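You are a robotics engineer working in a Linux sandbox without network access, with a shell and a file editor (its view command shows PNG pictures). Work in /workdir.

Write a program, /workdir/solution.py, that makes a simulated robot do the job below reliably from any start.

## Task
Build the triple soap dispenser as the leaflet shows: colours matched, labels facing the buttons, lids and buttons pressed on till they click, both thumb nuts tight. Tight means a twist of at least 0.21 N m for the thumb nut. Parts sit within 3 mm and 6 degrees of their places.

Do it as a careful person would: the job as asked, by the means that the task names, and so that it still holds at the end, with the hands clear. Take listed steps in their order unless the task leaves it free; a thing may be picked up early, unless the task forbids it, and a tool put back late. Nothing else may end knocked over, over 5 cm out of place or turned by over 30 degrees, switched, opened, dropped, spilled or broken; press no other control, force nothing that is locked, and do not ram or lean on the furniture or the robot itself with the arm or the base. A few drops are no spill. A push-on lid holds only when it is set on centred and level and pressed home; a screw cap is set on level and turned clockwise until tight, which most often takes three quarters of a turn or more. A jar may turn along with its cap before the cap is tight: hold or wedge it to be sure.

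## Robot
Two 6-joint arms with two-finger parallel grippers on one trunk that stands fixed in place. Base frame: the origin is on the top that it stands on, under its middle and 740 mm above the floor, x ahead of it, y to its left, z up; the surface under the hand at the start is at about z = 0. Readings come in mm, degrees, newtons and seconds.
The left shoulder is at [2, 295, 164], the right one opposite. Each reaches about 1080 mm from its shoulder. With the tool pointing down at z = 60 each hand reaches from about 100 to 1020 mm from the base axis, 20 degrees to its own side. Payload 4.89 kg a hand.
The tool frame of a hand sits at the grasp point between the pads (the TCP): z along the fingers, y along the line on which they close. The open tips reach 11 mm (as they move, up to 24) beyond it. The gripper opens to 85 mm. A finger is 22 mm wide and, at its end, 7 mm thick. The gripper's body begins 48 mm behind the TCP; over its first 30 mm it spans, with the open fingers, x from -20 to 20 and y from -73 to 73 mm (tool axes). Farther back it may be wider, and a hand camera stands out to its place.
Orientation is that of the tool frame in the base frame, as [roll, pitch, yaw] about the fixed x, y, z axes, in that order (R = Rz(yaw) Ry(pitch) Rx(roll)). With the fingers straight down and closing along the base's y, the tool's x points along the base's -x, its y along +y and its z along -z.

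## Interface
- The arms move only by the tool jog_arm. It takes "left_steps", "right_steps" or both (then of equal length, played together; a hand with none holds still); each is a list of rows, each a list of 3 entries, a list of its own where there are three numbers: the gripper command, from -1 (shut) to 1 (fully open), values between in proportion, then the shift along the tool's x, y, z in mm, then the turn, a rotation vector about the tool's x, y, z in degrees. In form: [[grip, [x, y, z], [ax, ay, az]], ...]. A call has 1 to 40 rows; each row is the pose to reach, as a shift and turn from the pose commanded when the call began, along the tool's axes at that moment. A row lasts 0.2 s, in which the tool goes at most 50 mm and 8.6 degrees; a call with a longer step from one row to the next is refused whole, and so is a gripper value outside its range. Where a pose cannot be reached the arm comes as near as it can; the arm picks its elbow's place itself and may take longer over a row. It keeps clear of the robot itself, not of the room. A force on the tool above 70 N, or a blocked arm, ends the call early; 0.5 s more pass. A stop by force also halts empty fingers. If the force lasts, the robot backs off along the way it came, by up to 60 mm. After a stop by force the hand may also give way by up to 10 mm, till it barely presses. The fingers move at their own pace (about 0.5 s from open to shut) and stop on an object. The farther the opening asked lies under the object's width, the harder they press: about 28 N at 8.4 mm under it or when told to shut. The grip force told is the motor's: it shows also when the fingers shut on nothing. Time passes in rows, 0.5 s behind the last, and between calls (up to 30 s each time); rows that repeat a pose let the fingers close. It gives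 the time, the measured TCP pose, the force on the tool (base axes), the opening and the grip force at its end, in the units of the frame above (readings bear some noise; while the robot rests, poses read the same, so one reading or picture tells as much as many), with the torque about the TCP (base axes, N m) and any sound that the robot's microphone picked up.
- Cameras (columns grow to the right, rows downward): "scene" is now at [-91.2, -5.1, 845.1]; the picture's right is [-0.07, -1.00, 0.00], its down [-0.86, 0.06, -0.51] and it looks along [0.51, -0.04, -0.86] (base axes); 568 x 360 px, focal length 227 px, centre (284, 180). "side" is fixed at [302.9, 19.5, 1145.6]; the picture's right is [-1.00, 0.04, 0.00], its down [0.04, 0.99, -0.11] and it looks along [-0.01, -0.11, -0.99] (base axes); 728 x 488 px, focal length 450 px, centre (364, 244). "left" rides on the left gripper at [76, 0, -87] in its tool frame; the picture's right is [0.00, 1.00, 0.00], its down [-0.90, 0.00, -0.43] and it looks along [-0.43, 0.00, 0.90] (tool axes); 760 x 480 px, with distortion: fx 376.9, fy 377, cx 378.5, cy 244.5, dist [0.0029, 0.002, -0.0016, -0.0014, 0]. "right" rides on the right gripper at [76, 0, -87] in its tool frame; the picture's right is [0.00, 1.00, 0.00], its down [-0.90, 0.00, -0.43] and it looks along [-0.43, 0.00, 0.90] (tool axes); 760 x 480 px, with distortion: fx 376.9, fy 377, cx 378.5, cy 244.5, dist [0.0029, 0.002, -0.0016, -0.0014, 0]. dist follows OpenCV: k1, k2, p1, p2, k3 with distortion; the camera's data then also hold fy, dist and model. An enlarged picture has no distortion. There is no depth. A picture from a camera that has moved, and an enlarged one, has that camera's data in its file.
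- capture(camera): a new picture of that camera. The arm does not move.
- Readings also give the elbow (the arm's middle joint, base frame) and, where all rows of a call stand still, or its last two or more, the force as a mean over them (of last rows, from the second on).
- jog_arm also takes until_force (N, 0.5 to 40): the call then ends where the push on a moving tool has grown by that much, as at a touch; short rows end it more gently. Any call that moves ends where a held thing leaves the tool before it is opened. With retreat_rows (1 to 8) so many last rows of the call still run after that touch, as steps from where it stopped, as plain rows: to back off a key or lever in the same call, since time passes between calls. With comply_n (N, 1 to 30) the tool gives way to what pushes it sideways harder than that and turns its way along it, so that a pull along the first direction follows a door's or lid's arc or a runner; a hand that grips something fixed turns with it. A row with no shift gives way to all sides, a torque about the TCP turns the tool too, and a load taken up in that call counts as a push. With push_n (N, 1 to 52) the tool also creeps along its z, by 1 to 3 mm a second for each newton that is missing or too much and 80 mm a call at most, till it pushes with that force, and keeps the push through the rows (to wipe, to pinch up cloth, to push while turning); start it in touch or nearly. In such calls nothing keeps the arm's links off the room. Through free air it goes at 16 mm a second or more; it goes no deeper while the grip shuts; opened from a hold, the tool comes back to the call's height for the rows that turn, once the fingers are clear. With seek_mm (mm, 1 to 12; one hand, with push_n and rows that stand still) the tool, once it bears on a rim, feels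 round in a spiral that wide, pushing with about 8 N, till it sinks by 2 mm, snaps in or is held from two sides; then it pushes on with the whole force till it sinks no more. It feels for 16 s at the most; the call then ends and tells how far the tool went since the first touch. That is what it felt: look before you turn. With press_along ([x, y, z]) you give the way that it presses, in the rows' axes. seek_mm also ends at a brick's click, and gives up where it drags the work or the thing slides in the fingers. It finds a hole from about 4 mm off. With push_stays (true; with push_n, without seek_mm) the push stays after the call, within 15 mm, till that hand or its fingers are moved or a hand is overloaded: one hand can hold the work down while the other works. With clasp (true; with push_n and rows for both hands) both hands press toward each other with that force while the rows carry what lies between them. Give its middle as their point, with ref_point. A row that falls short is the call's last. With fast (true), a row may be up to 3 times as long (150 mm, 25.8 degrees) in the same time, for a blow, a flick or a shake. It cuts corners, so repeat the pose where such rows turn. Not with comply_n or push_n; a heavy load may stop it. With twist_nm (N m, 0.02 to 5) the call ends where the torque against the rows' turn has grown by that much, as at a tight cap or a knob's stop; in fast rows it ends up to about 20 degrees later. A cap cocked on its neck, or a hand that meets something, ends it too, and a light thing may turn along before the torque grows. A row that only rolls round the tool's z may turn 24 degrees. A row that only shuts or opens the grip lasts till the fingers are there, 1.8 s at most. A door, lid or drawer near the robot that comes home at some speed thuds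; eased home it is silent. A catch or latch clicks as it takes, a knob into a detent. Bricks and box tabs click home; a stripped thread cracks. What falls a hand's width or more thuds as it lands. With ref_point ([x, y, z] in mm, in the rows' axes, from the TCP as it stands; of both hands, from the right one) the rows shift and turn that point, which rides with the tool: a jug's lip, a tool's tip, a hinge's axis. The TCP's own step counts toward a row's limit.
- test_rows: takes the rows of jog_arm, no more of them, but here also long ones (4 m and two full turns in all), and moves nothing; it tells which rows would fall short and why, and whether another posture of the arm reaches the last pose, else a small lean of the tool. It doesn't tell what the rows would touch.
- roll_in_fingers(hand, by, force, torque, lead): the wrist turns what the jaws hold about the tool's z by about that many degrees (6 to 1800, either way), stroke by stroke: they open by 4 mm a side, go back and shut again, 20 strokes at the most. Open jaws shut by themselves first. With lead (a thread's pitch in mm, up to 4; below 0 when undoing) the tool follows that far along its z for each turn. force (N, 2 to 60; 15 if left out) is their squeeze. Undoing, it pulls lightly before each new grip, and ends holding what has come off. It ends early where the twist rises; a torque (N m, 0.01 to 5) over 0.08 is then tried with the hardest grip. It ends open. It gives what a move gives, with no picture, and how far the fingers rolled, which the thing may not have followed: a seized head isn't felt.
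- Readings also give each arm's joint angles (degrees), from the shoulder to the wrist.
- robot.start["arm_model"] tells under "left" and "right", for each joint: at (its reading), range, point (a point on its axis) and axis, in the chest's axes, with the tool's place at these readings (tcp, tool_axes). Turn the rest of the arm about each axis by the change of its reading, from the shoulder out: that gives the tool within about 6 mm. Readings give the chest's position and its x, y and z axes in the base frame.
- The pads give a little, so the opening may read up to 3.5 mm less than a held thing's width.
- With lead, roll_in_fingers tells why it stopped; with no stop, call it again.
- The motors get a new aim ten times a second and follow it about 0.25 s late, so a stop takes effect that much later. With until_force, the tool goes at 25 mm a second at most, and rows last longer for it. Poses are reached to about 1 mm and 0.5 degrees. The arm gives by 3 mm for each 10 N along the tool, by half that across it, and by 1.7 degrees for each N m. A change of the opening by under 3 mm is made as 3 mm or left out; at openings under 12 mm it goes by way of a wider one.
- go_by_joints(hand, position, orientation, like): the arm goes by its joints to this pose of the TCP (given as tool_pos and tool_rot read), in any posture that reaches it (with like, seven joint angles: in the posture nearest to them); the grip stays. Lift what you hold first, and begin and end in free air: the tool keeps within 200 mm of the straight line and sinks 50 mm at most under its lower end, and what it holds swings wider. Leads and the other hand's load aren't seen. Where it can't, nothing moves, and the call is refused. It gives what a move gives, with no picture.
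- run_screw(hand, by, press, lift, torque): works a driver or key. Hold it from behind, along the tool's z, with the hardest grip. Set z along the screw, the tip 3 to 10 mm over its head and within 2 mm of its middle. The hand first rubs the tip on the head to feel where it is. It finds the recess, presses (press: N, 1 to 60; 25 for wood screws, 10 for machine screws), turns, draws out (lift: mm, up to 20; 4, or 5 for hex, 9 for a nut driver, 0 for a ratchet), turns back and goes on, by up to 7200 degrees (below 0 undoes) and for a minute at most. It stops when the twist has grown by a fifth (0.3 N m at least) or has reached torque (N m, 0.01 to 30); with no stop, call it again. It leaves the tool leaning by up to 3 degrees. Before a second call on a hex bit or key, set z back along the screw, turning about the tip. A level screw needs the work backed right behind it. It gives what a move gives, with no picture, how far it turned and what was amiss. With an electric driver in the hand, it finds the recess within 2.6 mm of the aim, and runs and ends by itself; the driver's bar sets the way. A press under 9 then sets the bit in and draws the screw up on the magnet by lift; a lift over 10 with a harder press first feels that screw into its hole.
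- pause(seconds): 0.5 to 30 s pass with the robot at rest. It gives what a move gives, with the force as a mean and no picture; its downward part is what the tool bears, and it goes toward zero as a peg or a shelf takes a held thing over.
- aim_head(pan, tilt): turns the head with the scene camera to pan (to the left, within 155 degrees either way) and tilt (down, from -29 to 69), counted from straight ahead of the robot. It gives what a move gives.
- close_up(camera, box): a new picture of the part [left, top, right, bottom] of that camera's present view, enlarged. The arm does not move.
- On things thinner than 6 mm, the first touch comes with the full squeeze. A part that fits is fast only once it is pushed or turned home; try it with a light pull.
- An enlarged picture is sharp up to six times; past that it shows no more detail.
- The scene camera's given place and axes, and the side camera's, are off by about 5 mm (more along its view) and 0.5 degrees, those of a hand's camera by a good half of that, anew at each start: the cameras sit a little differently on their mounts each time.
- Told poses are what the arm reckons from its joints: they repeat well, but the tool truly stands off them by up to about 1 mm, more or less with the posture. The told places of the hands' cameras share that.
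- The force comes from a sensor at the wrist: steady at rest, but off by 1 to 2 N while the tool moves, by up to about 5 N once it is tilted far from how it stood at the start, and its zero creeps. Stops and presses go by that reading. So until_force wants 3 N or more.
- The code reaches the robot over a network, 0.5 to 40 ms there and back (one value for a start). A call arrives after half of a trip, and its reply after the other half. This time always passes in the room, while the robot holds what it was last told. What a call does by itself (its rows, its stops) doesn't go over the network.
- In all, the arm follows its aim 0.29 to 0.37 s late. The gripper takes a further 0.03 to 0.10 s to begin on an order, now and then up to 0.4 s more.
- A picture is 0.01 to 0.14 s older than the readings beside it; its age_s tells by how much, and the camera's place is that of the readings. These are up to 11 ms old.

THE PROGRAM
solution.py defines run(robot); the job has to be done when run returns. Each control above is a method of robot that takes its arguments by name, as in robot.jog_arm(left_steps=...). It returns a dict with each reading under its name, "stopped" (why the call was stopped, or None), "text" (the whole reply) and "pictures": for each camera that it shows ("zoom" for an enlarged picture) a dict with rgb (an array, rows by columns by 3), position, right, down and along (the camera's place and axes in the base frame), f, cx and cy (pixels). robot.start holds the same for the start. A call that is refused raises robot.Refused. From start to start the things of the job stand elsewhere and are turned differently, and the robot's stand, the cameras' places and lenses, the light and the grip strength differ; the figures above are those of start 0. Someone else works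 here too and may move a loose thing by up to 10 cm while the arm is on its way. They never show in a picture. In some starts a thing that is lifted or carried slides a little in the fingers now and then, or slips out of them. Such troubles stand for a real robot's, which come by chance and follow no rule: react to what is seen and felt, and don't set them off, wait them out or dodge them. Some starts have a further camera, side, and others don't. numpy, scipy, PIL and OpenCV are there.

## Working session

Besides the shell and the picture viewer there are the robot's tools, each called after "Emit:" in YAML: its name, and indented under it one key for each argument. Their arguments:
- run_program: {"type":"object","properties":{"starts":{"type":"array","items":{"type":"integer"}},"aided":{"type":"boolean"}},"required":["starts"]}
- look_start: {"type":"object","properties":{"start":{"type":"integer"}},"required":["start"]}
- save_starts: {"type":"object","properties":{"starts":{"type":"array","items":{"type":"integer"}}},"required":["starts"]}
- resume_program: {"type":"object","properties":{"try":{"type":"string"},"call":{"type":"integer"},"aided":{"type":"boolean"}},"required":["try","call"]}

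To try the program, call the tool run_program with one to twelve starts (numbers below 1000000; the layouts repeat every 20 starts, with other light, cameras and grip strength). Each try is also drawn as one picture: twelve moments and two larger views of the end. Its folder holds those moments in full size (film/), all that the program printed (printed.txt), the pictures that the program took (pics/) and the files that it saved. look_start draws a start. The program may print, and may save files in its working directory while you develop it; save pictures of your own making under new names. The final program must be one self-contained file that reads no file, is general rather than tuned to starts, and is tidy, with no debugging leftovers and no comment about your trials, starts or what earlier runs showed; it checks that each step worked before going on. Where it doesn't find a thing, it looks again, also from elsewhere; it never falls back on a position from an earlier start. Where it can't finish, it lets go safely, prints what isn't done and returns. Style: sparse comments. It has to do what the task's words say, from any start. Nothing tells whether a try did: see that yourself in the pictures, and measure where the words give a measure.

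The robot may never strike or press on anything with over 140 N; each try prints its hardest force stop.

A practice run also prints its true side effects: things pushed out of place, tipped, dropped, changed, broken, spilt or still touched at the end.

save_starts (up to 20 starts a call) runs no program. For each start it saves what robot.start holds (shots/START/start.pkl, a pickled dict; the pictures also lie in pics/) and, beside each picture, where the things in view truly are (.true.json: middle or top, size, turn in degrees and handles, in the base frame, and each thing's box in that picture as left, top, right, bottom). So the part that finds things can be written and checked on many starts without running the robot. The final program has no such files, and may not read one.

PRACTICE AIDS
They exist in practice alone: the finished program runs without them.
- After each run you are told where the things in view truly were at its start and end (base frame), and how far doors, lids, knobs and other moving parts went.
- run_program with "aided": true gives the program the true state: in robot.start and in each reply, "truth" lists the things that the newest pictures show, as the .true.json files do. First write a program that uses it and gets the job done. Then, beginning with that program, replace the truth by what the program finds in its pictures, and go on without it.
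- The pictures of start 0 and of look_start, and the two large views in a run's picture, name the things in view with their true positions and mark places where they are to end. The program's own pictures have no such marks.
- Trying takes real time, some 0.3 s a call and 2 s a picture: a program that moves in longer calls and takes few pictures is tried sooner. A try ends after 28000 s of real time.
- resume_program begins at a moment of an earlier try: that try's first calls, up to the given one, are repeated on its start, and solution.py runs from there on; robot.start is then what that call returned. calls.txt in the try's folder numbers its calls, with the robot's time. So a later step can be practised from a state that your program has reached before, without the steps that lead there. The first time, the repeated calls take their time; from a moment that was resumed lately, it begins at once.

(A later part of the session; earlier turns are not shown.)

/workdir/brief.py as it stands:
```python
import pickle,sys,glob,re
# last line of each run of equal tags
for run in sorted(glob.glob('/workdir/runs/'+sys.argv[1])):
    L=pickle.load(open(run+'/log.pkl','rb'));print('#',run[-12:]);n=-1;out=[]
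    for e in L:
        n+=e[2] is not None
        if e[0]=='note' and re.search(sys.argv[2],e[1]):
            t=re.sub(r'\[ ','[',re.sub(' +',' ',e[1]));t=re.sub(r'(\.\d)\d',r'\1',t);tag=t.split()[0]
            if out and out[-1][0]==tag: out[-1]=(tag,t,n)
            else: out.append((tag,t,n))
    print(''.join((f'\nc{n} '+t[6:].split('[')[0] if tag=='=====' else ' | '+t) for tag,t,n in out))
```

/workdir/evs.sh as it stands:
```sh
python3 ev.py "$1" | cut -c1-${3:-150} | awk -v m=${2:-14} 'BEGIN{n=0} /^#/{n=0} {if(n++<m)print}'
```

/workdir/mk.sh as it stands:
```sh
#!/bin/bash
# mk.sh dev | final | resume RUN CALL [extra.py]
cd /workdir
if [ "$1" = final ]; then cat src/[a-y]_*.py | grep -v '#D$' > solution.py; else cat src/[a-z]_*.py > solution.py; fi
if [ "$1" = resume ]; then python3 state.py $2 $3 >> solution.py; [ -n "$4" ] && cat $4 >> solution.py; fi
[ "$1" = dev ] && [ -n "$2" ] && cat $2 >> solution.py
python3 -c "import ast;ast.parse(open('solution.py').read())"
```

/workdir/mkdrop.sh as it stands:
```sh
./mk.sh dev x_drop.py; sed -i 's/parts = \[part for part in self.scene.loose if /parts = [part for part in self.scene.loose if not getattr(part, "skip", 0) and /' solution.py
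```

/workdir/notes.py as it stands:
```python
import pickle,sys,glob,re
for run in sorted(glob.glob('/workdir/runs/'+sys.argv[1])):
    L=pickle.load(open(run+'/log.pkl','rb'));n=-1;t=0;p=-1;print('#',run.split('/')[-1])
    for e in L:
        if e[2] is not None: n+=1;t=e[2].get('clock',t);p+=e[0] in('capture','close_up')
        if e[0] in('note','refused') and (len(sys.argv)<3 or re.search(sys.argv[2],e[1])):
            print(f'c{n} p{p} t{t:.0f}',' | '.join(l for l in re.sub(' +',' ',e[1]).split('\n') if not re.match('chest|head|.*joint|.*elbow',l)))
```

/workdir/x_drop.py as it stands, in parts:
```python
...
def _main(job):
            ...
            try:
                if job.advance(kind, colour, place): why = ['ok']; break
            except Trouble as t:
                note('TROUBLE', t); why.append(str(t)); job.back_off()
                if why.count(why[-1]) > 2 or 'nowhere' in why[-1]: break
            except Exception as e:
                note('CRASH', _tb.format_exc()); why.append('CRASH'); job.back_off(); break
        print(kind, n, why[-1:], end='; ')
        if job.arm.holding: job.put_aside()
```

Emit:
run_program:
  starts: [123,125,126,127,129,130]
  aided: true

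```text
start 123: the program ran to its end; ended at 1237 s after 867 calls; force stops 0; side effects: none; picture: runs/022_start123/film.png
truly, at the start (base frame, mm): dispenser frame middle [370.0, 19.0, 97.0], turned 33.0 degrees; dispenser nozzle middle [359.0, 389.0, 26.0], turned -93.0 degrees; rubber valve middle [274.0, 394.0, 20.0], turned -93.0 degrees; soap tank middle [454.0, 298.0, 40.0], turned -93.0 degrees; dispenser nozzle middle [355.0, 303.0, 26.0], turned -93.0 degrees; rubber valve middle [270.0, 308.0, 20.0], turned -93.0 degrees; soap tank middle [450.0, 212.0, 40.0], turned -93.0 degrees; dispenser nozzle middle [350.0, 217.0, 26.0], turned -93.0 degrees; rubber valve middle [265.0, 222.0, 20.0], turned -93.0 degrees; soap tank middle [459.0, 384.0, 40.0], turned -93.0 degrees; lock bar middle [481.0, -290.0, 17.0], turned -82.0 degrees; tank lid middle [418.0, -385.0, 16.0], turned -82.0 degrees; push button middle [342.0, -395.0, 17.0], turned -82.0 degrees; tank lid middle [396.0, -215.0, 16.0], turned -82.0 degrees; push button middle [331.0, -310.0, 17.0], turned -82.0 degrees; tank lid middle [407.0, -300.0, 16.0], turned -82.0 degrees
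truly, at the end (base frame, mm): dispenser frame middle [370.0, 19.0, 97.0], turned 33.0 degrees; dispenser nozzle middle [311.0, -19.0, 72.0], turned 150.0 degrees; rubber valve middle [428.0, 56.0, 92.0], turned 110.0 degrees; soap tank middle [311.0, -19.0, 114.0], turned 33.0 degrees; dispenser nozzle middle [370.0, 19.0, 72.0], turned -151.0 degrees; rubber valve middle [311.0, -19.0, 92.0], turned 165.0 degrees; soap tank middle [370.0, 19.0, 114.0], turned 34.0 degrees; dispenser nozzle middle [428.0, 57.0, 72.0], turned -91.0 degrees; rubber valve middle [370.0, 19.0, 92.0], turned -136.0 degrees; soap tank middle [428.0, 56.0, 114.0], turned 33.0 degrees; lock bar middle [369.0, 18.0, 173.0], turned 33.0 degrees; tank lid middle [311.0, -19.0, 156.0], turned -57.0 degrees; push button middle [336.0, -59.0, 91.0], turned 33.0 degrees; tank lid middle [370.0, 19.0, 156.0], turned -56.0 degrees; push button middle [395.0, -21.0, 91.0], turned 33.0 degrees; tank lid middle [428.0, 56.0, 156.0], turned -57.0 degrees
done 18
real 2076 cpu 198

start 125: the program ran to its end; ended at 1342 s after 913 calls; force stops 0; side effects: none; picture: runs/022_start125/film.png
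truly, at the start (base frame, mm): dispenser frame middle [323.0, -40.0, 97.0], turned -17.0 degrees; dispenser nozzle middle [298.0, 370.0, 26.0], turned -88.0 degrees; rubber valve middle [213.0, 368.0, 20.0], turned -88.0 degrees; soap tank middle [400.0, 287.0, 40.0], turned -88.0 degrees; dispenser nozzle middle [300.0, 284.0, 26.0], turned -88.0 degrees; rubber valve middle [215.0, 282.0, 20.0], turned -88.0 degrees; soap tank middle [403.0, 201.0, 40.0], turned -88.0 degrees; dispenser nozzle middle [303.0, 198.0, 26.0], turned -88.0 degrees; rubber valve middle [218.0, 196.0, 20.0], turned -88.0 degrees; soap tank middle [398.0, 373.0, 40.0], turned -88.0 degrees; lock bar middle [443.0, -341.0, 17.0], turned -88.0 degrees; tank lid middle [372.0, -430.0, 16.0], turned -88.0 degrees; push button middle [295.0, -433.0, 17.0], turned -88.0 degrees; tank lid middle [364.0, -258.0, 16.0], turned -88.0 degrees; push button middle [291.0, -347.0, 17.0], turned -88.0 degrees; tank lid middle [368.0, -344.0, 16.0], turned -88.0 degrees
truly, at the end (base frame, mm): dispenser frame middle [323.0, -40.0, 97.0], turned -17.0 degrees; dispenser nozzle middle [323.0, -40.0, 72.0], turned -137.0 degrees; rubber valve middle [323.0, -40.0, 92.0], turned -61.0 degrees; soap tank middle [256.0, -19.0, 114.0], turned -17.0 degrees; dispenser nozzle middle [389.0, -61.0, 72.0], turned 118.0 degrees; rubber valve middle [389.0, -62.0, 92.0], turned 150.0 degrees; soap tank middle [323.0, -41.0, 114.0], turned -17.0 degrees; dispenser nozzle middle [256.0, -19.0, 72.0], turned -136.0 degrees; rubber valve middle [256.0, -19.0, 92.0], turned 134.0 degrees; soap tank middle [390.0, -62.0, 114.0], turned -17.0 degrees; lock bar middle [323.0, -41.0, 173.0], turned -17.0 degrees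; tank lid middle [256.0, -19.0, 156.0], turned -108.0 degrees; push button middle [242.0, -64.0, 91.0], turned 163.0 degrees; tank lid middle [323.0, -41.0, 156.0], turned -17.0 degrees; push button middle [309.0, -85.0, 91.0], turned 162.0 degrees; tank lid middle [390.0, -62.0, 156.0], turned -107.0 degrees
done 18
real 2225 cpu 208

start 126: the program ran to its end; ended at 1262 s after 885 calls; force stops 0; side effects: none; picture: runs/022_start126/film.png
truly, at the start (base frame, mm): dispenser frame middle [356.0, -60.0, 97.0], turned 85.0 degrees; dispenser nozzle middle [302.0, 359.0, 26.0], turned -95.0 degrees; rubber valve middle [218.0, 366.0, 20.0], turned -95.0 degrees; soap tank middle [394.0, 264.0, 40.0], turned -95.0 degrees; dispenser nozzle middle [295.0, 273.0, 26.0], turned -95.0 degrees; rubber valve middle [210.0, 281.0, 20.0], turned -95.0 degrees; soap tank middle [387.0, 179.0, 40.0], turned -95.0 degrees; dispenser nozzle middle [287.0, 187.0, 26.0], turned -95.0 degrees; rubber valve middle [203.0, 195.0, 20.0], turned -95.0 degrees; soap tank middle [402.0, 350.0, 40.0], turned -95.0 degrees; lock bar middle [430.0, -347.0, 17.0], turned -87.0 degrees; tank lid middle [360.0, -437.0, 16.0], turned -87.0 degrees; push button middle [283.0, -441.0, 17.0], turned -87.0 degrees; tank lid middle [350.0, -265.0, 16.0], turned -87.0 degrees; push button middle [278.0, -355.0, 17.0], turned -87.0 degrees; tank lid middle [355.0, -351.0, 16.0], turned -87.0 degrees
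truly, at the end (base frame, mm): dispenser frame middle [356.0, -59.0, 97.0], turned 85.0 degrees; dispenser nozzle middle [351.0, -129.0, 72.0], turned -145.0 degrees; rubber valve middle [351.0, -129.0, 92.0], turned -10.0 degrees; soap tank middle [350.0, -129.0, 114.0], turned 85.0 degrees; dispenser nozzle middle [361.0, 10.0, 72.0], turned -56.0 degrees; rubber valve middle [362.0, 10.0, 92.0], turned -145.0 degrees; soap tank middle [356.0, -59.0, 114.0], turned 86.0 degrees; dispenser nozzle middle [356.0, -59.0, 72.0], turned -131.0 degrees; rubber valve middle [357.0, -59.0, 93.0], turned -153.0 degrees; soap tank middle [361.0, 10.0, 114.0], turned 85.0 degrees; lock bar middle [357.0, -59.0, 173.0], turned 85.0 degrees; tank lid middle [350.0, -129.0, 156.0], turned -5.0 degrees; push button middle [397.0, -133.0, 91.0], turned -95.0 degrees; tank lid middle [356.0, -59.0, 156.0], turned -94.0 degrees; push button middle [403.0, -63.0, 91.0], turned -95.0 degrees; tank lid middle [361.0, 10.0, 156.0], turned -5.0 degrees
done 18
real 2304 cpu 197

start 127: the program ran to its end; ended at 1309 s after 858 calls; force stops 0; side effects: none; picture: runs/022_start127/film.png
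truly, at the start (base frame, mm): dispenser frame middle [324.0, -25.0, 97.0], turned 172.0 degrees; dispenser nozzle middle [291.0, 375.0, 26.0], turned -87.0 degrees; soap tank middle [396.0, 295.0, 40.0], turned -87.0 degrees; dispenser nozzle middle [296.0, 290.0, 26.0], turned -87.0 degrees; rubber valve middle [211.0, 285.0, 20.0], turned -87.0 degrees; soap tank middle [401.0, 209.0, 40.0], turned -87.0 degrees; dispenser nozzle middle [301.0, 204.0, 26.0], turned -87.0 degrees; rubber valve middle [216.0, 199.0, 20.0], turned -87.0 degrees; soap tank middle [391.0, 381.0, 40.0], turned -87.0 degrees; lock bar middle [438.0, -301.0, 17.0], turned -91.0 degrees; tank lid middle [362.0, -386.0, 16.0], turned -91.0 degrees; push button middle [285.0, -386.0, 17.0], turned -91.0 degrees; tank lid middle [364.0, -214.0, 16.0], turned -91.0 degrees; push button middle [286.0, -300.0, 17.0], turned -91.0 degrees; tank lid middle [363.0, -300.0, 16.0], turned -91.0 degrees; push button middle [287.0, -214.0, 17.0], turned -91.0 degrees
truly, at the end (base frame, mm): dispenser frame middle [324.0, -26.0, 97.0], turned 172.0 degrees; soap tank middle [393.0, -36.0, 114.0], turned 172.0 degrees; dispenser nozzle middle [255.0, -16.0, 72.0], turned 130.0 degrees; rubber valve middle [324.0, -26.0, 92.0], turned -64.0 degrees; soap tank middle [324.0, -26.0, 114.0], turned 172.0 degrees; dispenser nozzle middle [324.0, -26.0, 72.0], turned -124.0 degrees; rubber valve middle [255.0, -16.0, 92.0], turned -155.0 degrees; soap tank middle [255.0, -17.0, 114.0], turned 172.0 degrees; lock bar middle [323.0, -26.0, 173.0], turned -8.0 degrees; tank lid middle [393.0, -36.0, 156.0], turned -98.0 degrees; push button middle [400.0, 11.0, 91.0], turned -8.0 degrees; tank lid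 middle [324.0, -26.0, 156.0], turned -98.0 degrees; push button middle [331.0, 21.0, 91.0], turned 172.0 degrees; tank lid middle [255.0, -17.0, 156.0], turned -98.0 degrees; push button middle [261.0, 30.0, 91.0], turned 172.0 degrees; thumb nut middle [213.0, -11.0, 185.0], turned 162.0 degrees
done 18
real 2166 cpu 194

start 129: the program ran to its end; ended at 1243 s after 865 calls; force stops 0; side effects: none; picture: runs/022_start129/film.png
truly, at the start (base frame, mm): dispenser frame middle [368.0, -38.0, 97.0], turned 34.0 degrees; dispenser nozzle middle [369.0, 369.0, 26.0], turned -100.0 degrees; rubber valve middle [286.0, 383.0, 20.0], turned -100.0 degrees; soap tank middle [453.0, 267.0, 40.0], turned -100.0 degrees; dispenser nozzle middle [355.0, 284.0, 26.0], turned -100.0 degrees; rubber valve middle [271.0, 299.0, 20.0], turned -100.0 degrees; soap tank middle [438.0, 182.0, 40.0], turned -100.0 degrees; dispenser nozzle middle [340.0, 199.0, 26.0], turned -100.0 degrees; rubber valve middle [256.0, 214.0, 20.0], turned -100.0 degrees; soap tank middle [468.0, 352.0, 40.0], turned -100.0 degrees; lock bar middle [456.0, -336.0, 17.0], turned -87.0 degrees; tank lid middle [385.0, -426.0, 16.0], turned -87.0 degrees; push button middle [308.0, -429.0, 17.0], turned -87.0 degrees; tank lid middle [377.0, -254.0, 16.0], turned -87.0 degrees; push button middle [304.0, -343.0, 17.0], turned -87.0 degrees; tank lid middle [381.0, -340.0, 16.0], turned -87.0 degrees
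truly, at the end (base frame, mm): dispenser frame middle [369.0, -38.0, 97.0], turned 34.0 degrees; dispenser nozzle middle [311.0, -76.0, 72.0], turned -126.0 degrees; rubber valve middle [368.0, -38.0, 92.0], turned -141.0 degrees; soap tank middle [310.0, -77.0, 114.0], turned 34.0 degrees; dispenser nozzle middle [426.0, 2.0, 72.0], turned -112.0 degrees; rubber valve middle [426.0, 2.0, 93.0], turned -111.0 degrees; soap tank middle [369.0, -38.0, 114.0], turned 34.0 degrees; dispenser nozzle middle [368.0, -37.0, 72.0], turned -141.0 degrees; rubber valve middle [311.0, -77.0, 92.0], turned -95.0 degrees; soap tank middle [426.0, 2.0, 114.0], turned 35.0 degrees; lock bar middle [368.0, -38.0, 173.0], turned 34.0 degrees; tank lid middle [310.0, -77.0, 156.0], turned -56.0 degrees; push button middle [338.0, -116.0, 91.0], turned 34.0 degrees; tank lid middle [369.0, -38.0, 156.0], turned -56.0 degrees; push button middle [396.0, -76.0, 91.0], turned 34.0 degrees; tank lid middle [426.0, 2.0, 156.0], turned -55.0 degrees
done 18
real 2127 cpu 191

start 130: the program ran to its end; ended at 1365 s after 916 calls; force stops 0; side effects: none; picture: runs/022_start130/film.png
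truly, at the start (base frame, mm): dispenser frame middle [297.0, -18.0, 97.0], turned -169.0 degrees; dispenser nozzle middle [291.0, 426.0, 26.0], turned -95.0 degrees; rubber valve middle [206.0, 433.0, 20.0], turned -95.0 degrees; soap tank middle [383.0, 331.0, 40.0], turned -95.0 degrees; dispenser nozzle middle [283.0, 340.0, 26.0], turned -95.0 degrees; rubber valve middle [198.0, 347.0, 20.0], turned -95.0 degrees; soap tank middle [375.0, 245.0, 40.0], turned -95.0 degrees; dispenser nozzle middle [276.0, 254.0, 26.0], turned -95.0 degrees; rubber valve middle [191.0, 262.0, 20.0], turned -95.0 degrees; soap tank middle [390.0, 417.0, 40.0], turned -95.0 degrees; lock bar middle [413.0, -311.0, 17.0], turned -90.0 degrees; tank lid middle [337.0, -397.0, 16.0], turned -90.0 degrees; push button middle [260.0, -396.0, 17.0], turned -90.0 degrees; tank lid middle [338.0, -225.0, 16.0], turned -90.0 degrees; push button middle [261.0, -310.0, 17.0], turned -90.0 degrees; tank lid middle [338.0, -311.0, 16.0], turned -90.0 degrees
truly, at the end (base frame, mm): dispenser frame middle [297.0, -18.0, 97.0], turned -169.0 degrees; dispenser nozzle middle [365.0, -4.0, 72.0], turned 65.0 degrees; rubber valve middle [365.0, -4.0, 91.0], turned 170.0 degrees; soap tank middle [366.0, -5.0, 114.0], turned -169.0 degrees; dispenser nozzle middle [296.0, -17.0, 72.0], turned -100.0 degrees; rubber valve middle [228.0, -30.0, 93.0], turned -55.0 degrees; soap tank middle [297.0, -18.0, 114.0], turned -169.0 degrees; dispenser nozzle middle [228.0, -30.0, 72.0], turned 156.0 degrees; rubber valve middle [297.0, -18.0, 92.0], turned -85.0 degrees; soap tank middle [229.0, -30.0, 114.0], turned -169.0 degrees; lock bar middle [298.0, -17.0, 173.0], turned 10.0 degrees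; tank lid middle [366.0, -5.0, 156.0], turned -79.0 degrees; push button middle [357.0, 42.0, 91.0], turned 11.0 degrees; tank lid middle [297.0, -18.0, 156.0], turned -79.0 degrees; push button middle [288.0, 29.0, 91.0], turned 11.0 degrees; tank lid middle [229.0, -30.0, 156.0], turned -79.0 degrees
done 18
real 2186 cpu 224
```

```bash
cd /workdir && sh evs.sh '022*' 20; cat ev.py; ls runs/022_start130 runs/022_start130/film
```

```text
# 022_start123
 c387 p79 lid red: held 0.38 -1. -0.09 37.27 moved -0.03 -0.03 -0.04 0. -0.06 -0.04
 c610 p112 nut: TROUBLE the grip missed
 c616 p113 nut: gone nut None 0.07 1.00
# 022_start125
 c245 p49 tank yellow: TROUBLE it is not where it was
 c647 p123 nut: move nut 0.04 0.39 0.12
 c789 p141 nut: move nut 0.52 0.1 0.36
# 022_start126
 c376 p81 lid red: held 0.37 0.57 -0.06 35.31 moved 0.04 -0.02 -2.56 -0. 0.06 -0.06
 c379 p82 lid red: held 0.44 0.61 -0.14 36.98 moved 0.03 -0.08 1.67 -0. 0.01 -0.18
 c616 p117 nut: move nut 0.07 0.18 1.56
 c755 p135 nut: move nut 0.5 0.56 1.34
# 022_start127
 c602 p117 nut: move nut 0.07 0.61 1.77
 c739 p135 nut: move nut 0.6 0.53 0.03
# 022_start129
 c595 p117 nut: move nut 0.19 0.94 1.5
 c745 p135 nut: move nut -0.13 -0.02 1.52
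# 022_start130
 c423 p87 lid blue: TROUBLE the grip missed
 c655 p130 nut: move nut 0.87 -0.04 1.65
 c796 p148 nut: move nut 0.8 -0.12 0.01
# ev.py RUNGLOB : troubles and slides
import pickle,sys,glob,re,numpy as np
C={}
for run in sorted(glob.glob('/workdir/runs/'+sys.argv[1])):
    L=pickle.load(open(run+'/log.pkl','rb'));n=-1;p=-1;print('#',run.split('/')[-1]);step=''
    for e in L:
        if e[2] is not None:
            n+=1;p+=e[0] in('capture','close_up')
            if e[2].get('heard') and 'snap' not in e[2]['heard']: print(f' c{n} {step} heard',e[2]['heard'])
        if e[0]!='note': continue
        t=' '.join(e[1].replace('[',' ').replace(']',' ').split());w=t.split()
        if w[0]=='=====': step=' '.join(w[1:3]).replace(' None','')
        if w[0] in('TROUBLE','CRASH','gone','move') or (w[0]=='slid' and float(w[1])>.06) or (w[0] in('home','tight') and w[1]!='True') or (w[0] in('held','offset') and float(w[1])<.5): print(f' c{n} p{p} {step}:',t[-600:] if w[0]=='CRASH' else t[:150])
runs/022_start130:
calls.txt
film
film.png
log.pkl
pics
printed.txt
solution.py

runs/022_start130/film:
00_0s.png
01_48s.png
02_99s.png
03_147s.png
04_212s.png
05_328s.png
06_458s.png
07_714s.png
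08_837s.png
09_978s.png
10_1204s.png
11_1365s.png
```

View /workdir/runs/022_start130/film.png

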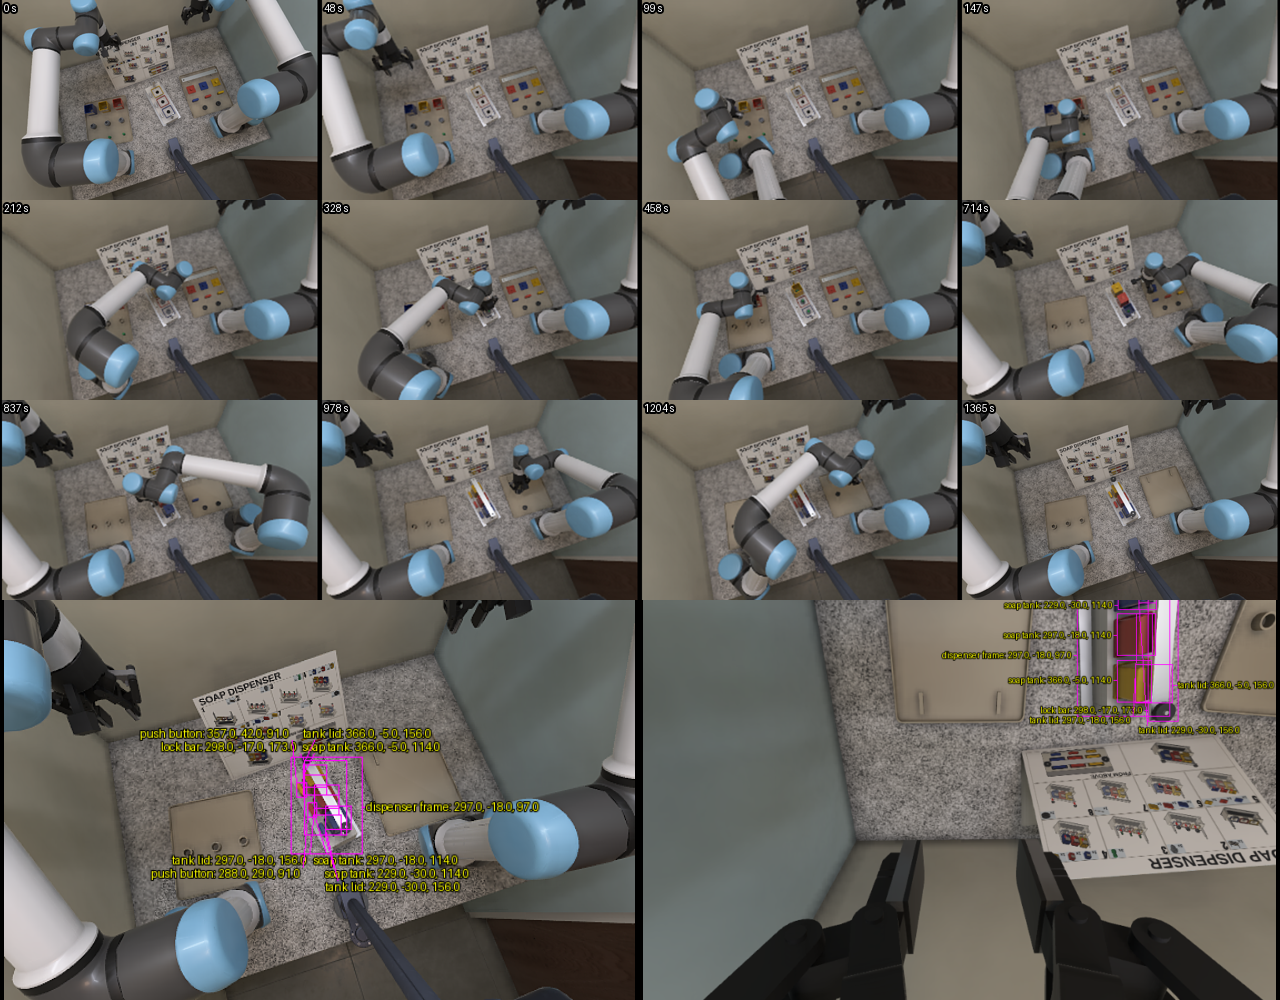

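```bash
cd /workdir && cat hist.py; python3 brief.py '022*' 'twist|home|=====.*nut' | cut -c1-260 | grep -v '^ *$' | head -60
```

```text
# hist.py RUN NAME FROM TO [side]: truth of the thing of that name nearest the tool, in tool axes
from dev import *
L=pickle.load(open(glob.glob('/workdir/runs/'+sys.argv[1])[0]+'/log.pkl','rb'));n=-1;acc={};last=None
side=sys.argv[5]
for e in L:
    if e[2] is None:
        if e[0]=='note' and int(sys.argv[3])<=n<=int(sys.argv[4]): print('    ',' '.join(e[1].split())[:130])
        continue
    n+=1;acc.update(e[2])
    if int(sys.argv[3])<=n<=int(sys.argv[4]) and 'truth' in e[2]:
        T=pose(acc[side+'_tool_pos'],Rotation.from_euler('xyz',acc[side+'_tool_rot'],degrees=True).as_matrix())
        ts=[t for t in e[2]['truth'] if sys.argv[2] in t['name']]
        if not ts or e[0] in('pause','test_rows'): continue
        t=min(ts,key=lambda t:norm(t['centre']-T[:3,3]))
        print(n,e[0],acc['clock'],T[:3,3],acc[side+'_opening'],t['centre'],t['yaw'],t['tilt'],np.round(apply(inv(T),t['centre']),1),(e[2].get('stopped') or '')[:60],e[2].get('heard',''))
# 022_start123
 | home True -1.1
c612 nut None  | twist 0.3 
c729 nut None  | twist 0.3 
# 022_start125
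 | home True -0.6
c650 nut None  | twist 0.3 
c791 nut None  | twist 0.4 
# 022_start126
 | home True -0.2
c618 nut None  | twist 0.3 
c757 nut None  | twist 0.3 
# 022_start127
 | home True -1.2
c604 nut None  | twist 0.3 
c741 nut None  | twist 0.3 
# 022_start129
 | home True -1.0
c597 nut None  | twist 0.3 
c747 nut None  | twist 0.3 
# 022_start130
 | home True -0.2
c657 nut None  | twist 0.3 
c798 nut None  | twist 0.4 
```

```bash
cd /workdir && python3 notes.py '022_start123' | awk '{n=substr($1,2)+0} n>=598 && n<=650' | cut -c1-200; python3 notes.py '022_start130' | awk '{n=substr($1,2)+0} n>=410 && n<=450' | cut -c1-200
```

```text
c599 p110 t846 offset 0.79 [ 0.31 -0.27 -1.19]
c599 p110 t846 home True -1.19
c599 p110 t846 ===== nut None [-112.0, 0, 177.0]
c600 p110 t846 plan right 15.00 0.33 -5.39 32.02 to tilt 0.00 [ 355. -255. 4.]
c606 p112 t856 seen nut None 0.75 [ 274.89 -362.96 4.27] 0.40 moved [-0.32 0.33 0.03]
c609 p112 t860 grip 0.00 [-0.24 -0.58 -0.53]
c610 p112 t861 TROUBLE the grip missed
c612 p112 t865 ===== nut None [-112.0, 0, 177.0]
c613 p112 t865 plan right 0.00 12.04 3.49 15.78 to tilt 0.00 [276.28 -42.07 176.77]
c616 p113 t870 gone nut None 0.07 1.00
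c616 p113 t870 found nut None 0.82 [ 355.35 -393.77 12.65] 0.00
c619 p114 t874 seen nut None 0.74 [ 262.55 -273.71 4.24] -0.18 moved [-0.57 0.31 0.04]
c622 p114 t878 grip 29.60 [ 0.55 -0.39 0.3 ]
c625 p115 t881 held 0.86 [ 0.89 -0.04 27.06] moved [ 0.28 -0.04 0. ] [ 0. -0.02 0. ]
c629 p116 t889 frame False 0.75 [370.04 18.93 -0.02] 33.03 moved [-0.04 -0.2 0.21]
c630 p117 t889 held 0.85 [ 0.89 -0.05 27.06] moved [-0. -0.01 0. ] [0. 0.02 0. ]
c633 p118 t894 held 0.85 [ 0.88 -0.03 27.05] moved [-0. 0.02 -0.01] [0. 0.06 0. ]
c633 p118 t894 frame True 0.57 [370.2 19.05 0.05] 33.02 moved [0.16 0.12 0.07]
c635 p118 t899 hover [-0.39 -0.11 22.7 ] [-0.1 0.5 -0.3]
c636 p118 t901 touch -3.81 [1. 0.9 0.1]
c636 p118 t901 down [-0.7 -0.03 8.2 ]
c643 p119 t909 offset 0.73 [-0.15 0.04 7.3 ]
c649 p119 t918 half [-1.55 -1.17 -0.31] [-5.6 -0.5 4.9] 0.05 28.90 False 
c650 p119 t921 half [-0.16 0.49 -0.73] [-3.7 2.1 3.7] 0.03 28.90 False 
c410 p85 t623 press 0.18 21.90 
c411 p85 t624 press -0.62 26.30 snap
c412 p85 t625 home True -0.62
c412 p85 t625 ===== lid blue [70.0, 0, 144.0]
c413 p85 t625 plan right 0.00 4.38 -5.03 64.64 to tilt 0.00 [228.29 -30.29 144.28]
c419 p87 t633 seen lid blue 0.91 [ 337.94 -310.22 3.76] -0.24 moved [0.86 0.03 0.19]
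c422 p87 t637 grip 0.00 [ 0.06 -0.18 0.65]
c423 p87 t638 TROUBLE the grip missed
c425 p87 t641 ===== lid blue [70.0, 0, 144.0]
c438 p90 t662 lies 0.00 t0 h0 z16; -0.05 t0 h0 z16; -0.05 t0 h0 z16;
c441 p91 t669 found lid blue 0.87 [ 343.24 -235.01 15.45] 0.00
```

```bash
cd /workdir && sed -i 's/if job.arm.holding: job.put_aside()/if job.arm.holding and not job.arm.slipped: job.set_down([job.arm.holding.T])\n        job.arm.holding = None/' x_drop.py && sh mkdrop.sh && tail -4 solution.py
```

```text
                note('CRASH', _tb.format_exc()); why.append('CRASH'); job.back_off(); break
        print(kind, n, why[-1:], end='; ')
        if job.arm.holding and not job.arm.slipped: job.set_down([job.arm.holding.T])
        job.arm.holding = None
```

Emit:
run_program:
  starts: [119,120,122]
  aided: true

```text
start 119: the program ran to its end; ended at 1746 s after 852 calls; force stops 0; side effects: none; picture: runs/023_start119/film.png
truly, at the start (base frame, mm): dispenser frame middle [338.0, -70.0, 97.0], turned -161.0 degrees; dispenser nozzle middle [359.0, 291.0, 26.0], turned -97.0 degrees; rubber valve middle [275.0, 301.0, 20.0], turned -97.0 degrees; soap tank middle [448.0, 193.0, 40.0], turned -97.0 degrees; dispenser nozzle middle [349.0, 206.0, 26.0], turned -97.0 degrees; rubber valve middle [264.0, 216.0, 20.0], turned -97.0 degrees; soap tank middle [437.0, 108.0, 40.0], turned -97.0 degrees; dispenser nozzle middle [338.0, 120.0, 26.0], turned -97.0 degrees; rubber valve middle [254.0, 131.0, 20.0], turned -97.0 degrees; soap tank middle [459.0, 279.0, 40.0], turned -97.0 degrees; lock bar middle [488.0, -328.0, 17.0], turned -87.0 degrees; tank lid middle [417.0, -417.0, 16.0], turned -87.0 degrees; push button middle [340.0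, -421.0, 17.0], turned -87.0 degrees; tank lid middle [409.0, -245.0, 16.0], turned -87.0 degrees; push button middle [336.0, -335.0, 17.0], turned -87.0 degrees; tank lid middle [413.0, -331.0, 16.0], turned -87.0 degrees
truly, at the end (base frame, mm): dispenser frame middle [338.0, -70.0, 97.0], turned -161.0 degrees; dispenser nozzle middle [359.0, 291.0, 26.0], turned -97.0 degrees; rubber valve middle [275.0, 301.0, 20.0], turned -97.0 degrees; soap tank middle [405.0, -47.0, 114.0], turned -161.0 degrees; dispenser nozzle middle [349.0, 205.0, 26.0], turned -97.0 degrees; rubber valve middle [264.0, 216.0, 20.0], turned -97.0 degrees; soap tank middle [438.0, 105.0, 40.0], turned -101.0 degrees; dispenser nozzle middle [404.0, -47.0, 72.0], turned 4.0 degrees; rubber valve middle [404.0, -47.0, 92.0], turned 167.0 degrees; soap tank middle [459.0, 279.0, 40.0], turned -97.0 degrees; lock bar middle [338.0, -70.0, 173.0], turned 19.0 degrees; tank lid middle [341.0, -396.0, 20.0], turned -62.0 degrees; push button middle [337.0, -430.0, 17.0], turned -89.0 degrees; tank lid middle [409.0, -245.0, 16.0], turned -87.0 degrees; push button middle [336.0, -335.0, 17.0], turned -87.0 degrees; tank lid middle [413.0, -331.0, 16.0], turned -87.0 degrees
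nozzle 3 ['ok']; valve 3 ['ok']; tank 3 ['ok']; lid 1 ['it is nowhere to be seen']; button 0 ['it is nowhere to be seen']; bar 1 ['ok']; nut 1 ['it is nowhere to be seen']; real 1840 cpu 321

start 120: the program ran to its end; ended at 710 s after 386 calls; force stops 2, the hardest at 195 N; side effects: dispenser valve2 is still touched; picture: runs/023_start120/film.png
truly, at the start (base frame, mm): dispenser frame middle [364.0, -59.0, 97.0], turned 92.0 degrees; dispenser nozzle middle [368.0, 310.0, 26.0], turned -88.0 degrees; rubber valve middle [283.0, 307.0, 20.0], turned -88.0 degrees; soap tank middle [470.0, 227.0, 40.0], turned -88.0 degrees; dispenser nozzle middle [370.0, 224.0, 26.0], turned -88.0 degrees; rubber valve middle [285.0, 221.0, 20.0], turned -88.0 degrees; soap tank middle [473.0, 141.0, 40.0], turned -88.0 degrees; dispenser nozzle middle [373.0, 138.0, 26.0], turned -88.0 degrees; rubber valve middle [288.0, 135.0, 20.0], turned -88.0 degrees; soap tank middle [468.0, 313.0, 40.0], turned -88.0 degrees; lock bar middle [485.0, -388.0, 17.0], turned -90.0 degrees; tank lid middle [409.0, -473.0, 16.0], turned -90.0 degrees; push button middle [332.0, -473.0, 17.0], turned -90.0 degrees; tank lid middle [410.0, -301.0, 16.0], turned -90.0 degrees; push button middle [333.0, -387.0, 17.0], turned -90.0 degrees; tank lid middle [410.0, -387.0, 16.0], turned -90.0 degrees
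truly, at the end (base frame, mm): dispenser frame middle [377.0, -62.0, 97.0], turned 86.0 degrees; dispenser nozzle middle [368.0, 310.0, 26.0], turned -88.0 degrees; rubber valve middle [283.0, 307.0, 20.0], turned -88.0 degrees; soap tank middle [470.0, 227.0, 40.0], turned -88.0 degrees; dispenser nozzle middle [370.0, 224.0, 26.0], turned -88.0 degrees; rubber valve middle [286.0, 221.0, 20.0], turned -88.0 degrees; soap tank middle [473.0, 141.0, 40.0], turned -88.0 degrees; dispenser nozzle middle [374.0, -120.0, 73.0], turned -53.0 degrees; rubber valve middle [372.0, -131.0, 250.0], turned -121.0 degrees; soap tank middle [468.0, 313.0, 40.0], turned -88.0 degrees; lock bar middle [485.0, -388.0, 17.0], turned -90.0 degrees; tank lid middle [409.0, -473.0, 16.0], turned -90.0 degrees; push button middle [332.0, -473.0, 17.0], turned -90.0 degrees; tank lid middle [410.0, -301.0, 16.0], turned -90.0 degrees; push button middle [333.0, -387.0, 17.0], turned -90.0 degrees; tank lid middle [410.0, -387.0, 16.0], turned -90.0 degrees
nozzle 3 ['ok']; valve 6 ['the hand has no room to put it there']; CRASH Trouble('the hand has no room to put it there')
real 820 cpu 149

start 122: the program ran to its end; ended at 2172 s after 1130 calls; force stops 0; side effects: none; picture: runs/023_start122/film.png
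truly, at the start (base frame, mm): dispenser frame middle [334.0, 3.0, 97.0], turned 103.0 degrees; dispenser nozzle middle [358.0, 387.0, 26.0], turned -89.0 degrees; rubber valve middle [273.0, 385.0, 20.0], turned -89.0 degrees; soap tank middle [460.0, 303.0, 40.0], turned -89.0 degrees; dispenser nozzle middle [360.0, 301.0, 26.0], turned -89.0 degrees; rubber valve middle [275.0, 299.0, 20.0], turned -89.0 degrees; soap tank middle [461.0, 217.0, 40.0], turned -89.0 degrees; dispenser nozzle middle [361.0, 215.0, 26.0], turned -89.0 degrees; rubber valve middle [276.0, 214.0, 20.0], turned -89.0 degrees; soap tank middle [458.0, 389.0, 40.0], turned -89.0 degrees; lock bar middle [461.0, -317.0, 17.0], turned -93.0 degrees; tank lid middle [381.0, -399.0, 16.0], turned -93.0 degrees; push button middle [304.0, -395.0, 17.0], turned -93.0 degrees; tank lid middle [390.0, -227.0, 16.0], turned -93.0 degrees; push button middle [309.0, -309.0, 17.0], turned -93.0 degrees; tank lid middle [386.0, -313.0, 16.0], turned -93.0 degrees
truly, at the end (base frame, mm): dispenser frame middle [332.0, 1.0, 97.0], turned 104.0 degrees; dispenser nozzle middle [349.0, -66.0, 72.0], turned 73.0 degrees; rubber valve middle [273.0, 385.0, 20.0], turned -89.0 degrees; soap tank middle [350.0, -66.0, 114.0], turned 104.0 degrees; dispenser nozzle middle [359.0, 301.0, 26.0], turned -89.0 degrees; rubber valve middle [274.0, 299.0, 20.0], turned -89.0 degrees; soap tank middle [461.0, 216.0, 40.0], turned -89.0 degrees; dispenser nozzle middle [361.0, 215.0, 26.0], turned -89.0 degrees; rubber valve middle [350.0, -66.0, 92.0], turned 70.0 degrees; soap tank middle [458.0, 388.0, 40.0], turned -89.0 degrees; lock bar middle [333.0, 1.0, 173.0], turned -75.0 degrees; tank lid middle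 [350.0, -66.0, 156.0], turned 14.0 degrees; push button middle [443.0, 47.0, 7.0], turned 168.0 degrees; tank lid middle [390.0, -227.0, 16.0], turned -93.0 degrees; push button middle [309.0, -309.0, 17.0], turned -93.0 degrees; tank lid middle [386.0, -313.0, 16.0], turned -93.0 degrees
nozzle 4 ['ok']; valve 2 ['ok']; tank 2 ['ok']; lid 1 ['ok']; button 7 ['it slipped out of the fingers']; bar 1 ['ok']; nut 7 ['the right arm stopped on its way: stopped in row 14 (right hand): the arm was blocked; the commanded pose is now the measured one']; real 2465 cpu 549
```

```bash
cd /workdir && python3 notes.py '023_start120' | awk '{n=substr($1,2)+0} n>=150' | grep -v ' more \| press ' | cut -c1-190 | head -90; grep -n -i 'force' runs/023_start120/calls.txt | grep -v until_force | head
```

```text
c150 p46 t340 seen nozzle None 0.52 [ 703.48 -101.42 42.91] -178.63 moved [-0.44 1.38 -0.02]
c154 p47 t351 frame False 0.89 [364.49 -59.71 0.49] 91.60 moved [ 1.1 -1.62 0.68]
c154 p47 t351 found nozzle None 0.54 [393.89 111.55 17.2 ] 73.00
c155 p48 t351 seen nozzle None 0.49 [406.28 97. 10.84] 131.87 moved [-1.4 0.7 -0.07]
c160 p49 t364 frame False 0.85 [364.08 -58.54 -0.27] 91.62 moved [-0.41 1.17 -0.76]
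c160 p49 t364 found nozzle None 0.52 [393.51 111.56 17.4 ] 73.00
c161 p50 t364 seen nozzle None 0.48 [405.8 97.11 11.17] 131.29 moved [-1.24 1.03 0.05]
c166 p51 t376 found nozzle None 0.56 [390.46 111.43 25.64] 180.00
c167 p52 t376 seen nozzle None 0.48 [389.72 111.58 47.02] -179.27 moved [-0.74 0.15 -0.12]
c171 p53 t386 frame False 0.84 [364.11 -58.74 -0.67] 91.63 moved [ 0.03 -0.2 -0.4 ]
c175 p54 t396 found nozzle None 0.50 [391.59 97.8 17.57] 73.00
c176 p55 t396 seen nozzle None 0.54 [389.77 78.87 11.18] 91.45 moved [-2.07 1.62 -0.11]
c193 p59 t426 lies 0.82 t46 h139 z23; 0.81 t46 h139 z23; 0.49 t73 h150 z17; 0.46 t73 h123 z17; 0.46 t74 h148 z19; 0.45 t0 h0 z25;
c194 p59 t426 plan left 25.00 31.85 18.50 77.39 to tilt 0.00 [374.14 136.67 4.06]
c200 p61 t451 seen nozzle None 0.93 [404.79 100.09 8.41] -40.50 moved [-0.68 0.64 0.66]
c203 p61 t456 grip 31.50 [ 0.29 -0.12 0.17]
c206 p62 t458 held 0.87 [-9.72 0.01 44.81] moved [ 0.58 0.01 -0.26] [ 0. -0.03 0. ]
c210 p63 t468 held 0.79 [-9.75 -0.02 44.96] moved [-0.02 -0.03 0.16] [ 0. 0.02 -0. ]
c212 p63 t473 move nozzle [-0.11 -0.22 11.89]
c214 p63 t476 ===== nozzle None [-70.0, 0, 50.0]
c231 p67 t505 lies 0.81 t0 h0 z26; 0.77 t0 h26 z27; 0.77 t0 h130 z27; 0.49 t166 h157 z35; 0.43 t180 h1 z25; 0.41 t162 h-81 z20;
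c232 p67 t505 plan left 0.00 54.95 5.28 94.48 to tilt 0.00 [ 366.11 -128.71 49.33]
c238 p69 t524 seen nozzle None 0.85 [374.29 136.95 4.61] 1.18 moved [ 0.35 -0.18 0.12]
c241 p69 t529 grip 23.50 [-0.29 -0.25 0.66]
c244 p70 t532 held 0.81 [ 0.97 0.14 57.28] moved [ 0.4 0.14 -0.01] [0. 0.04 0. ]
c248 p71 t538 frame False 0.79 [364.73 -59.59 0.68] 91.59 moved [ 0.62 -0.85 1.36]
c249 p72 t538 held 0.80 [ 1.01 0.15 57.25] moved [ 0.04 0.01 -0.03] [-0. 0.05 -0. ]
c252 p73 t544 held 0.84 [ 1.07 0.14 57.2 ] moved [ 0.06 -0. -0.05] [0. 0.06 0. ]
c252 p73 t544 frame True 0.73 [364.68 -60. 0.43] 91.59 moved [-0.05 -0.41 -0.25]
c254 p73 t548 hover [-0.53 0.02 32.16] [-0.3 -0.3 -0.3]
c255 p73 t552 touch 0.56 [0.3 0. 0.4]
c255 p73 t552 down [ 0.05 -0.26 0.56]
c260 p74 t557 offset 0.89 [-0.2 -0.14 1.15]
c260 p74 t557 home True 1.15
c260 p74 t557 ===== valve None [-70.0, 0, 76.0]
c261 p74 t557 plan left 0.00 35.84 0.62 76.06 to tilt 0.00 [ 366.62 -129.97 76.43]
c268 p76 t569 seen valve None 0.75 [289.41 134.44 3.77] -0.46 moved [0.4 0.19 0.05]
c271 p76 t573 grip 12.40 [ 0.09 -0.24 0.44]
c271 p76 t573 DROP 25
c273 p76 t577 TROUBLE the left arm stopped on its way: stopped in row 8 (left hand): the force on the tool passed its limit at 195 N (the readings are from after the stop); the commanded pos
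c275 p76 t579 ===== valve None [-70.0, 0, 76.0]
c279 p77 t585 frame False 0.23 [365.47 -61.92 -0.01] 92.31 moved [ 0.79 -1.92 -0.44]
c279 p77 t585 TROUBLE the frame has been moved
c281 p77 t588 ===== valve None [-70.0, 0, 76.0]
c286 p78 t594 held 0.94 [ 0.02 0. 44.11] moved [-0.1 0. 0.18] [ 0. -0.24 -0. ]
c288 p78 t601 move valve [-0.53 0.41 0.52]
c291 p78 t604 plan left 0.00 36.08 0.70 75.74 to tilt 0.00 [ 373.27 -132.57 77.17]
c297 p80 t613 seen valve None 0.76 [289.34 134.52 3.82] -0.46 moved [ 0.45 -0.33 0.05]
c300 p80 t617 grip 12.00 [ 0.16 -0.52 -0.21]
c304 p81 t621 held 0.94 [ 0.62 0.1 43.27] moved [ 0.21 0.1 -0.01] [0. 0.2 0. ]
c308 p82 t628 frame False 0.73 [377.7 -62.84 0.72] 86.24 moved [-0.1 -0.13 -0.44]
c309 p83 t628 held 0.96 [ 0.65 0.1 43.24] moved [ 0.03 -0. -0.03] [0. 0.08 0. ]
c312 p84 t633 held 0.96 [ 0.65 0.1 43.23] moved [ 0. 0.01 -0.01] [0. 0.02 0. ]
c312 p84 t633 frame True 0.62 [377.7 -63.03 0.38] 86.24 moved [-0.01 -0.19 -0.34]
c314 p84 t637 hover [ 0.38 -0.38 21.58] [-0.3 -0.3 0.3]
c315 p84 t639 touch 11.08 [ 0.2 -0.1 0.5]
c348 p84 t666 down [ 4.85 -3.06 16.88]
c348 p84 t666 TROUBLE it does not go in
c350 p84 t669 ===== valve None [-70.0, 0, 76.0]
c355 p85 t674 frame False 0.71 [377.51 -62.67 0.66] 86.26 moved [-0.19 0.36 0.28]
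c356 p86 t674 held 0.69 [ 4.85 0.2 41.78] moved [ 4.2 0.1 -1.45] [-0. 9.62 0.01]
c359 p87 t679 held 0.91 [ 4.83 0.24 41.78] moved [-0.02 0.04 -0. ] [ 0. -0.03 0. ]
c359 p87 t679 frame True 0.55 [377.53 -63.04 0.4 ] 86.25 moved [ 0.02 -0.37 -0.26]
c361 p87 t684 hover [ 0.23 0.51 20.81] [-0.4 0.3 0.3]
c362 p87 t685 touch 11.61 [ 0.3 -0.8 0.4]
c379 p87 t699 down [ 1.6 -0.29 18.55]
c379 p87 t699 TROUBLE it does not go in
c381 p87 t702 ===== valve None [-70.0, 0, 76.0]
c381 p87 t702 TROUBLE the hand has no room to put it there
c383 p87 t706 ===== valve None [-70.0, 0, 76.0]
c383 p87 t706 TROUBLE the hand has no room to put it there
c385 p87 t709 ===== valve None [-70.0, 0, 76.0]
c385 p87 t709 TROUBLE the hand has no room to put it there
c386 p87 t710 CRASH Traceback (most recent call last): |  File "solution.py", line 1810, in run |  _main(_J[0]) |  ~~~~~^^^^^^^ |  File "solution.py", line 1846, in _main |  if job.arm.holdi
```

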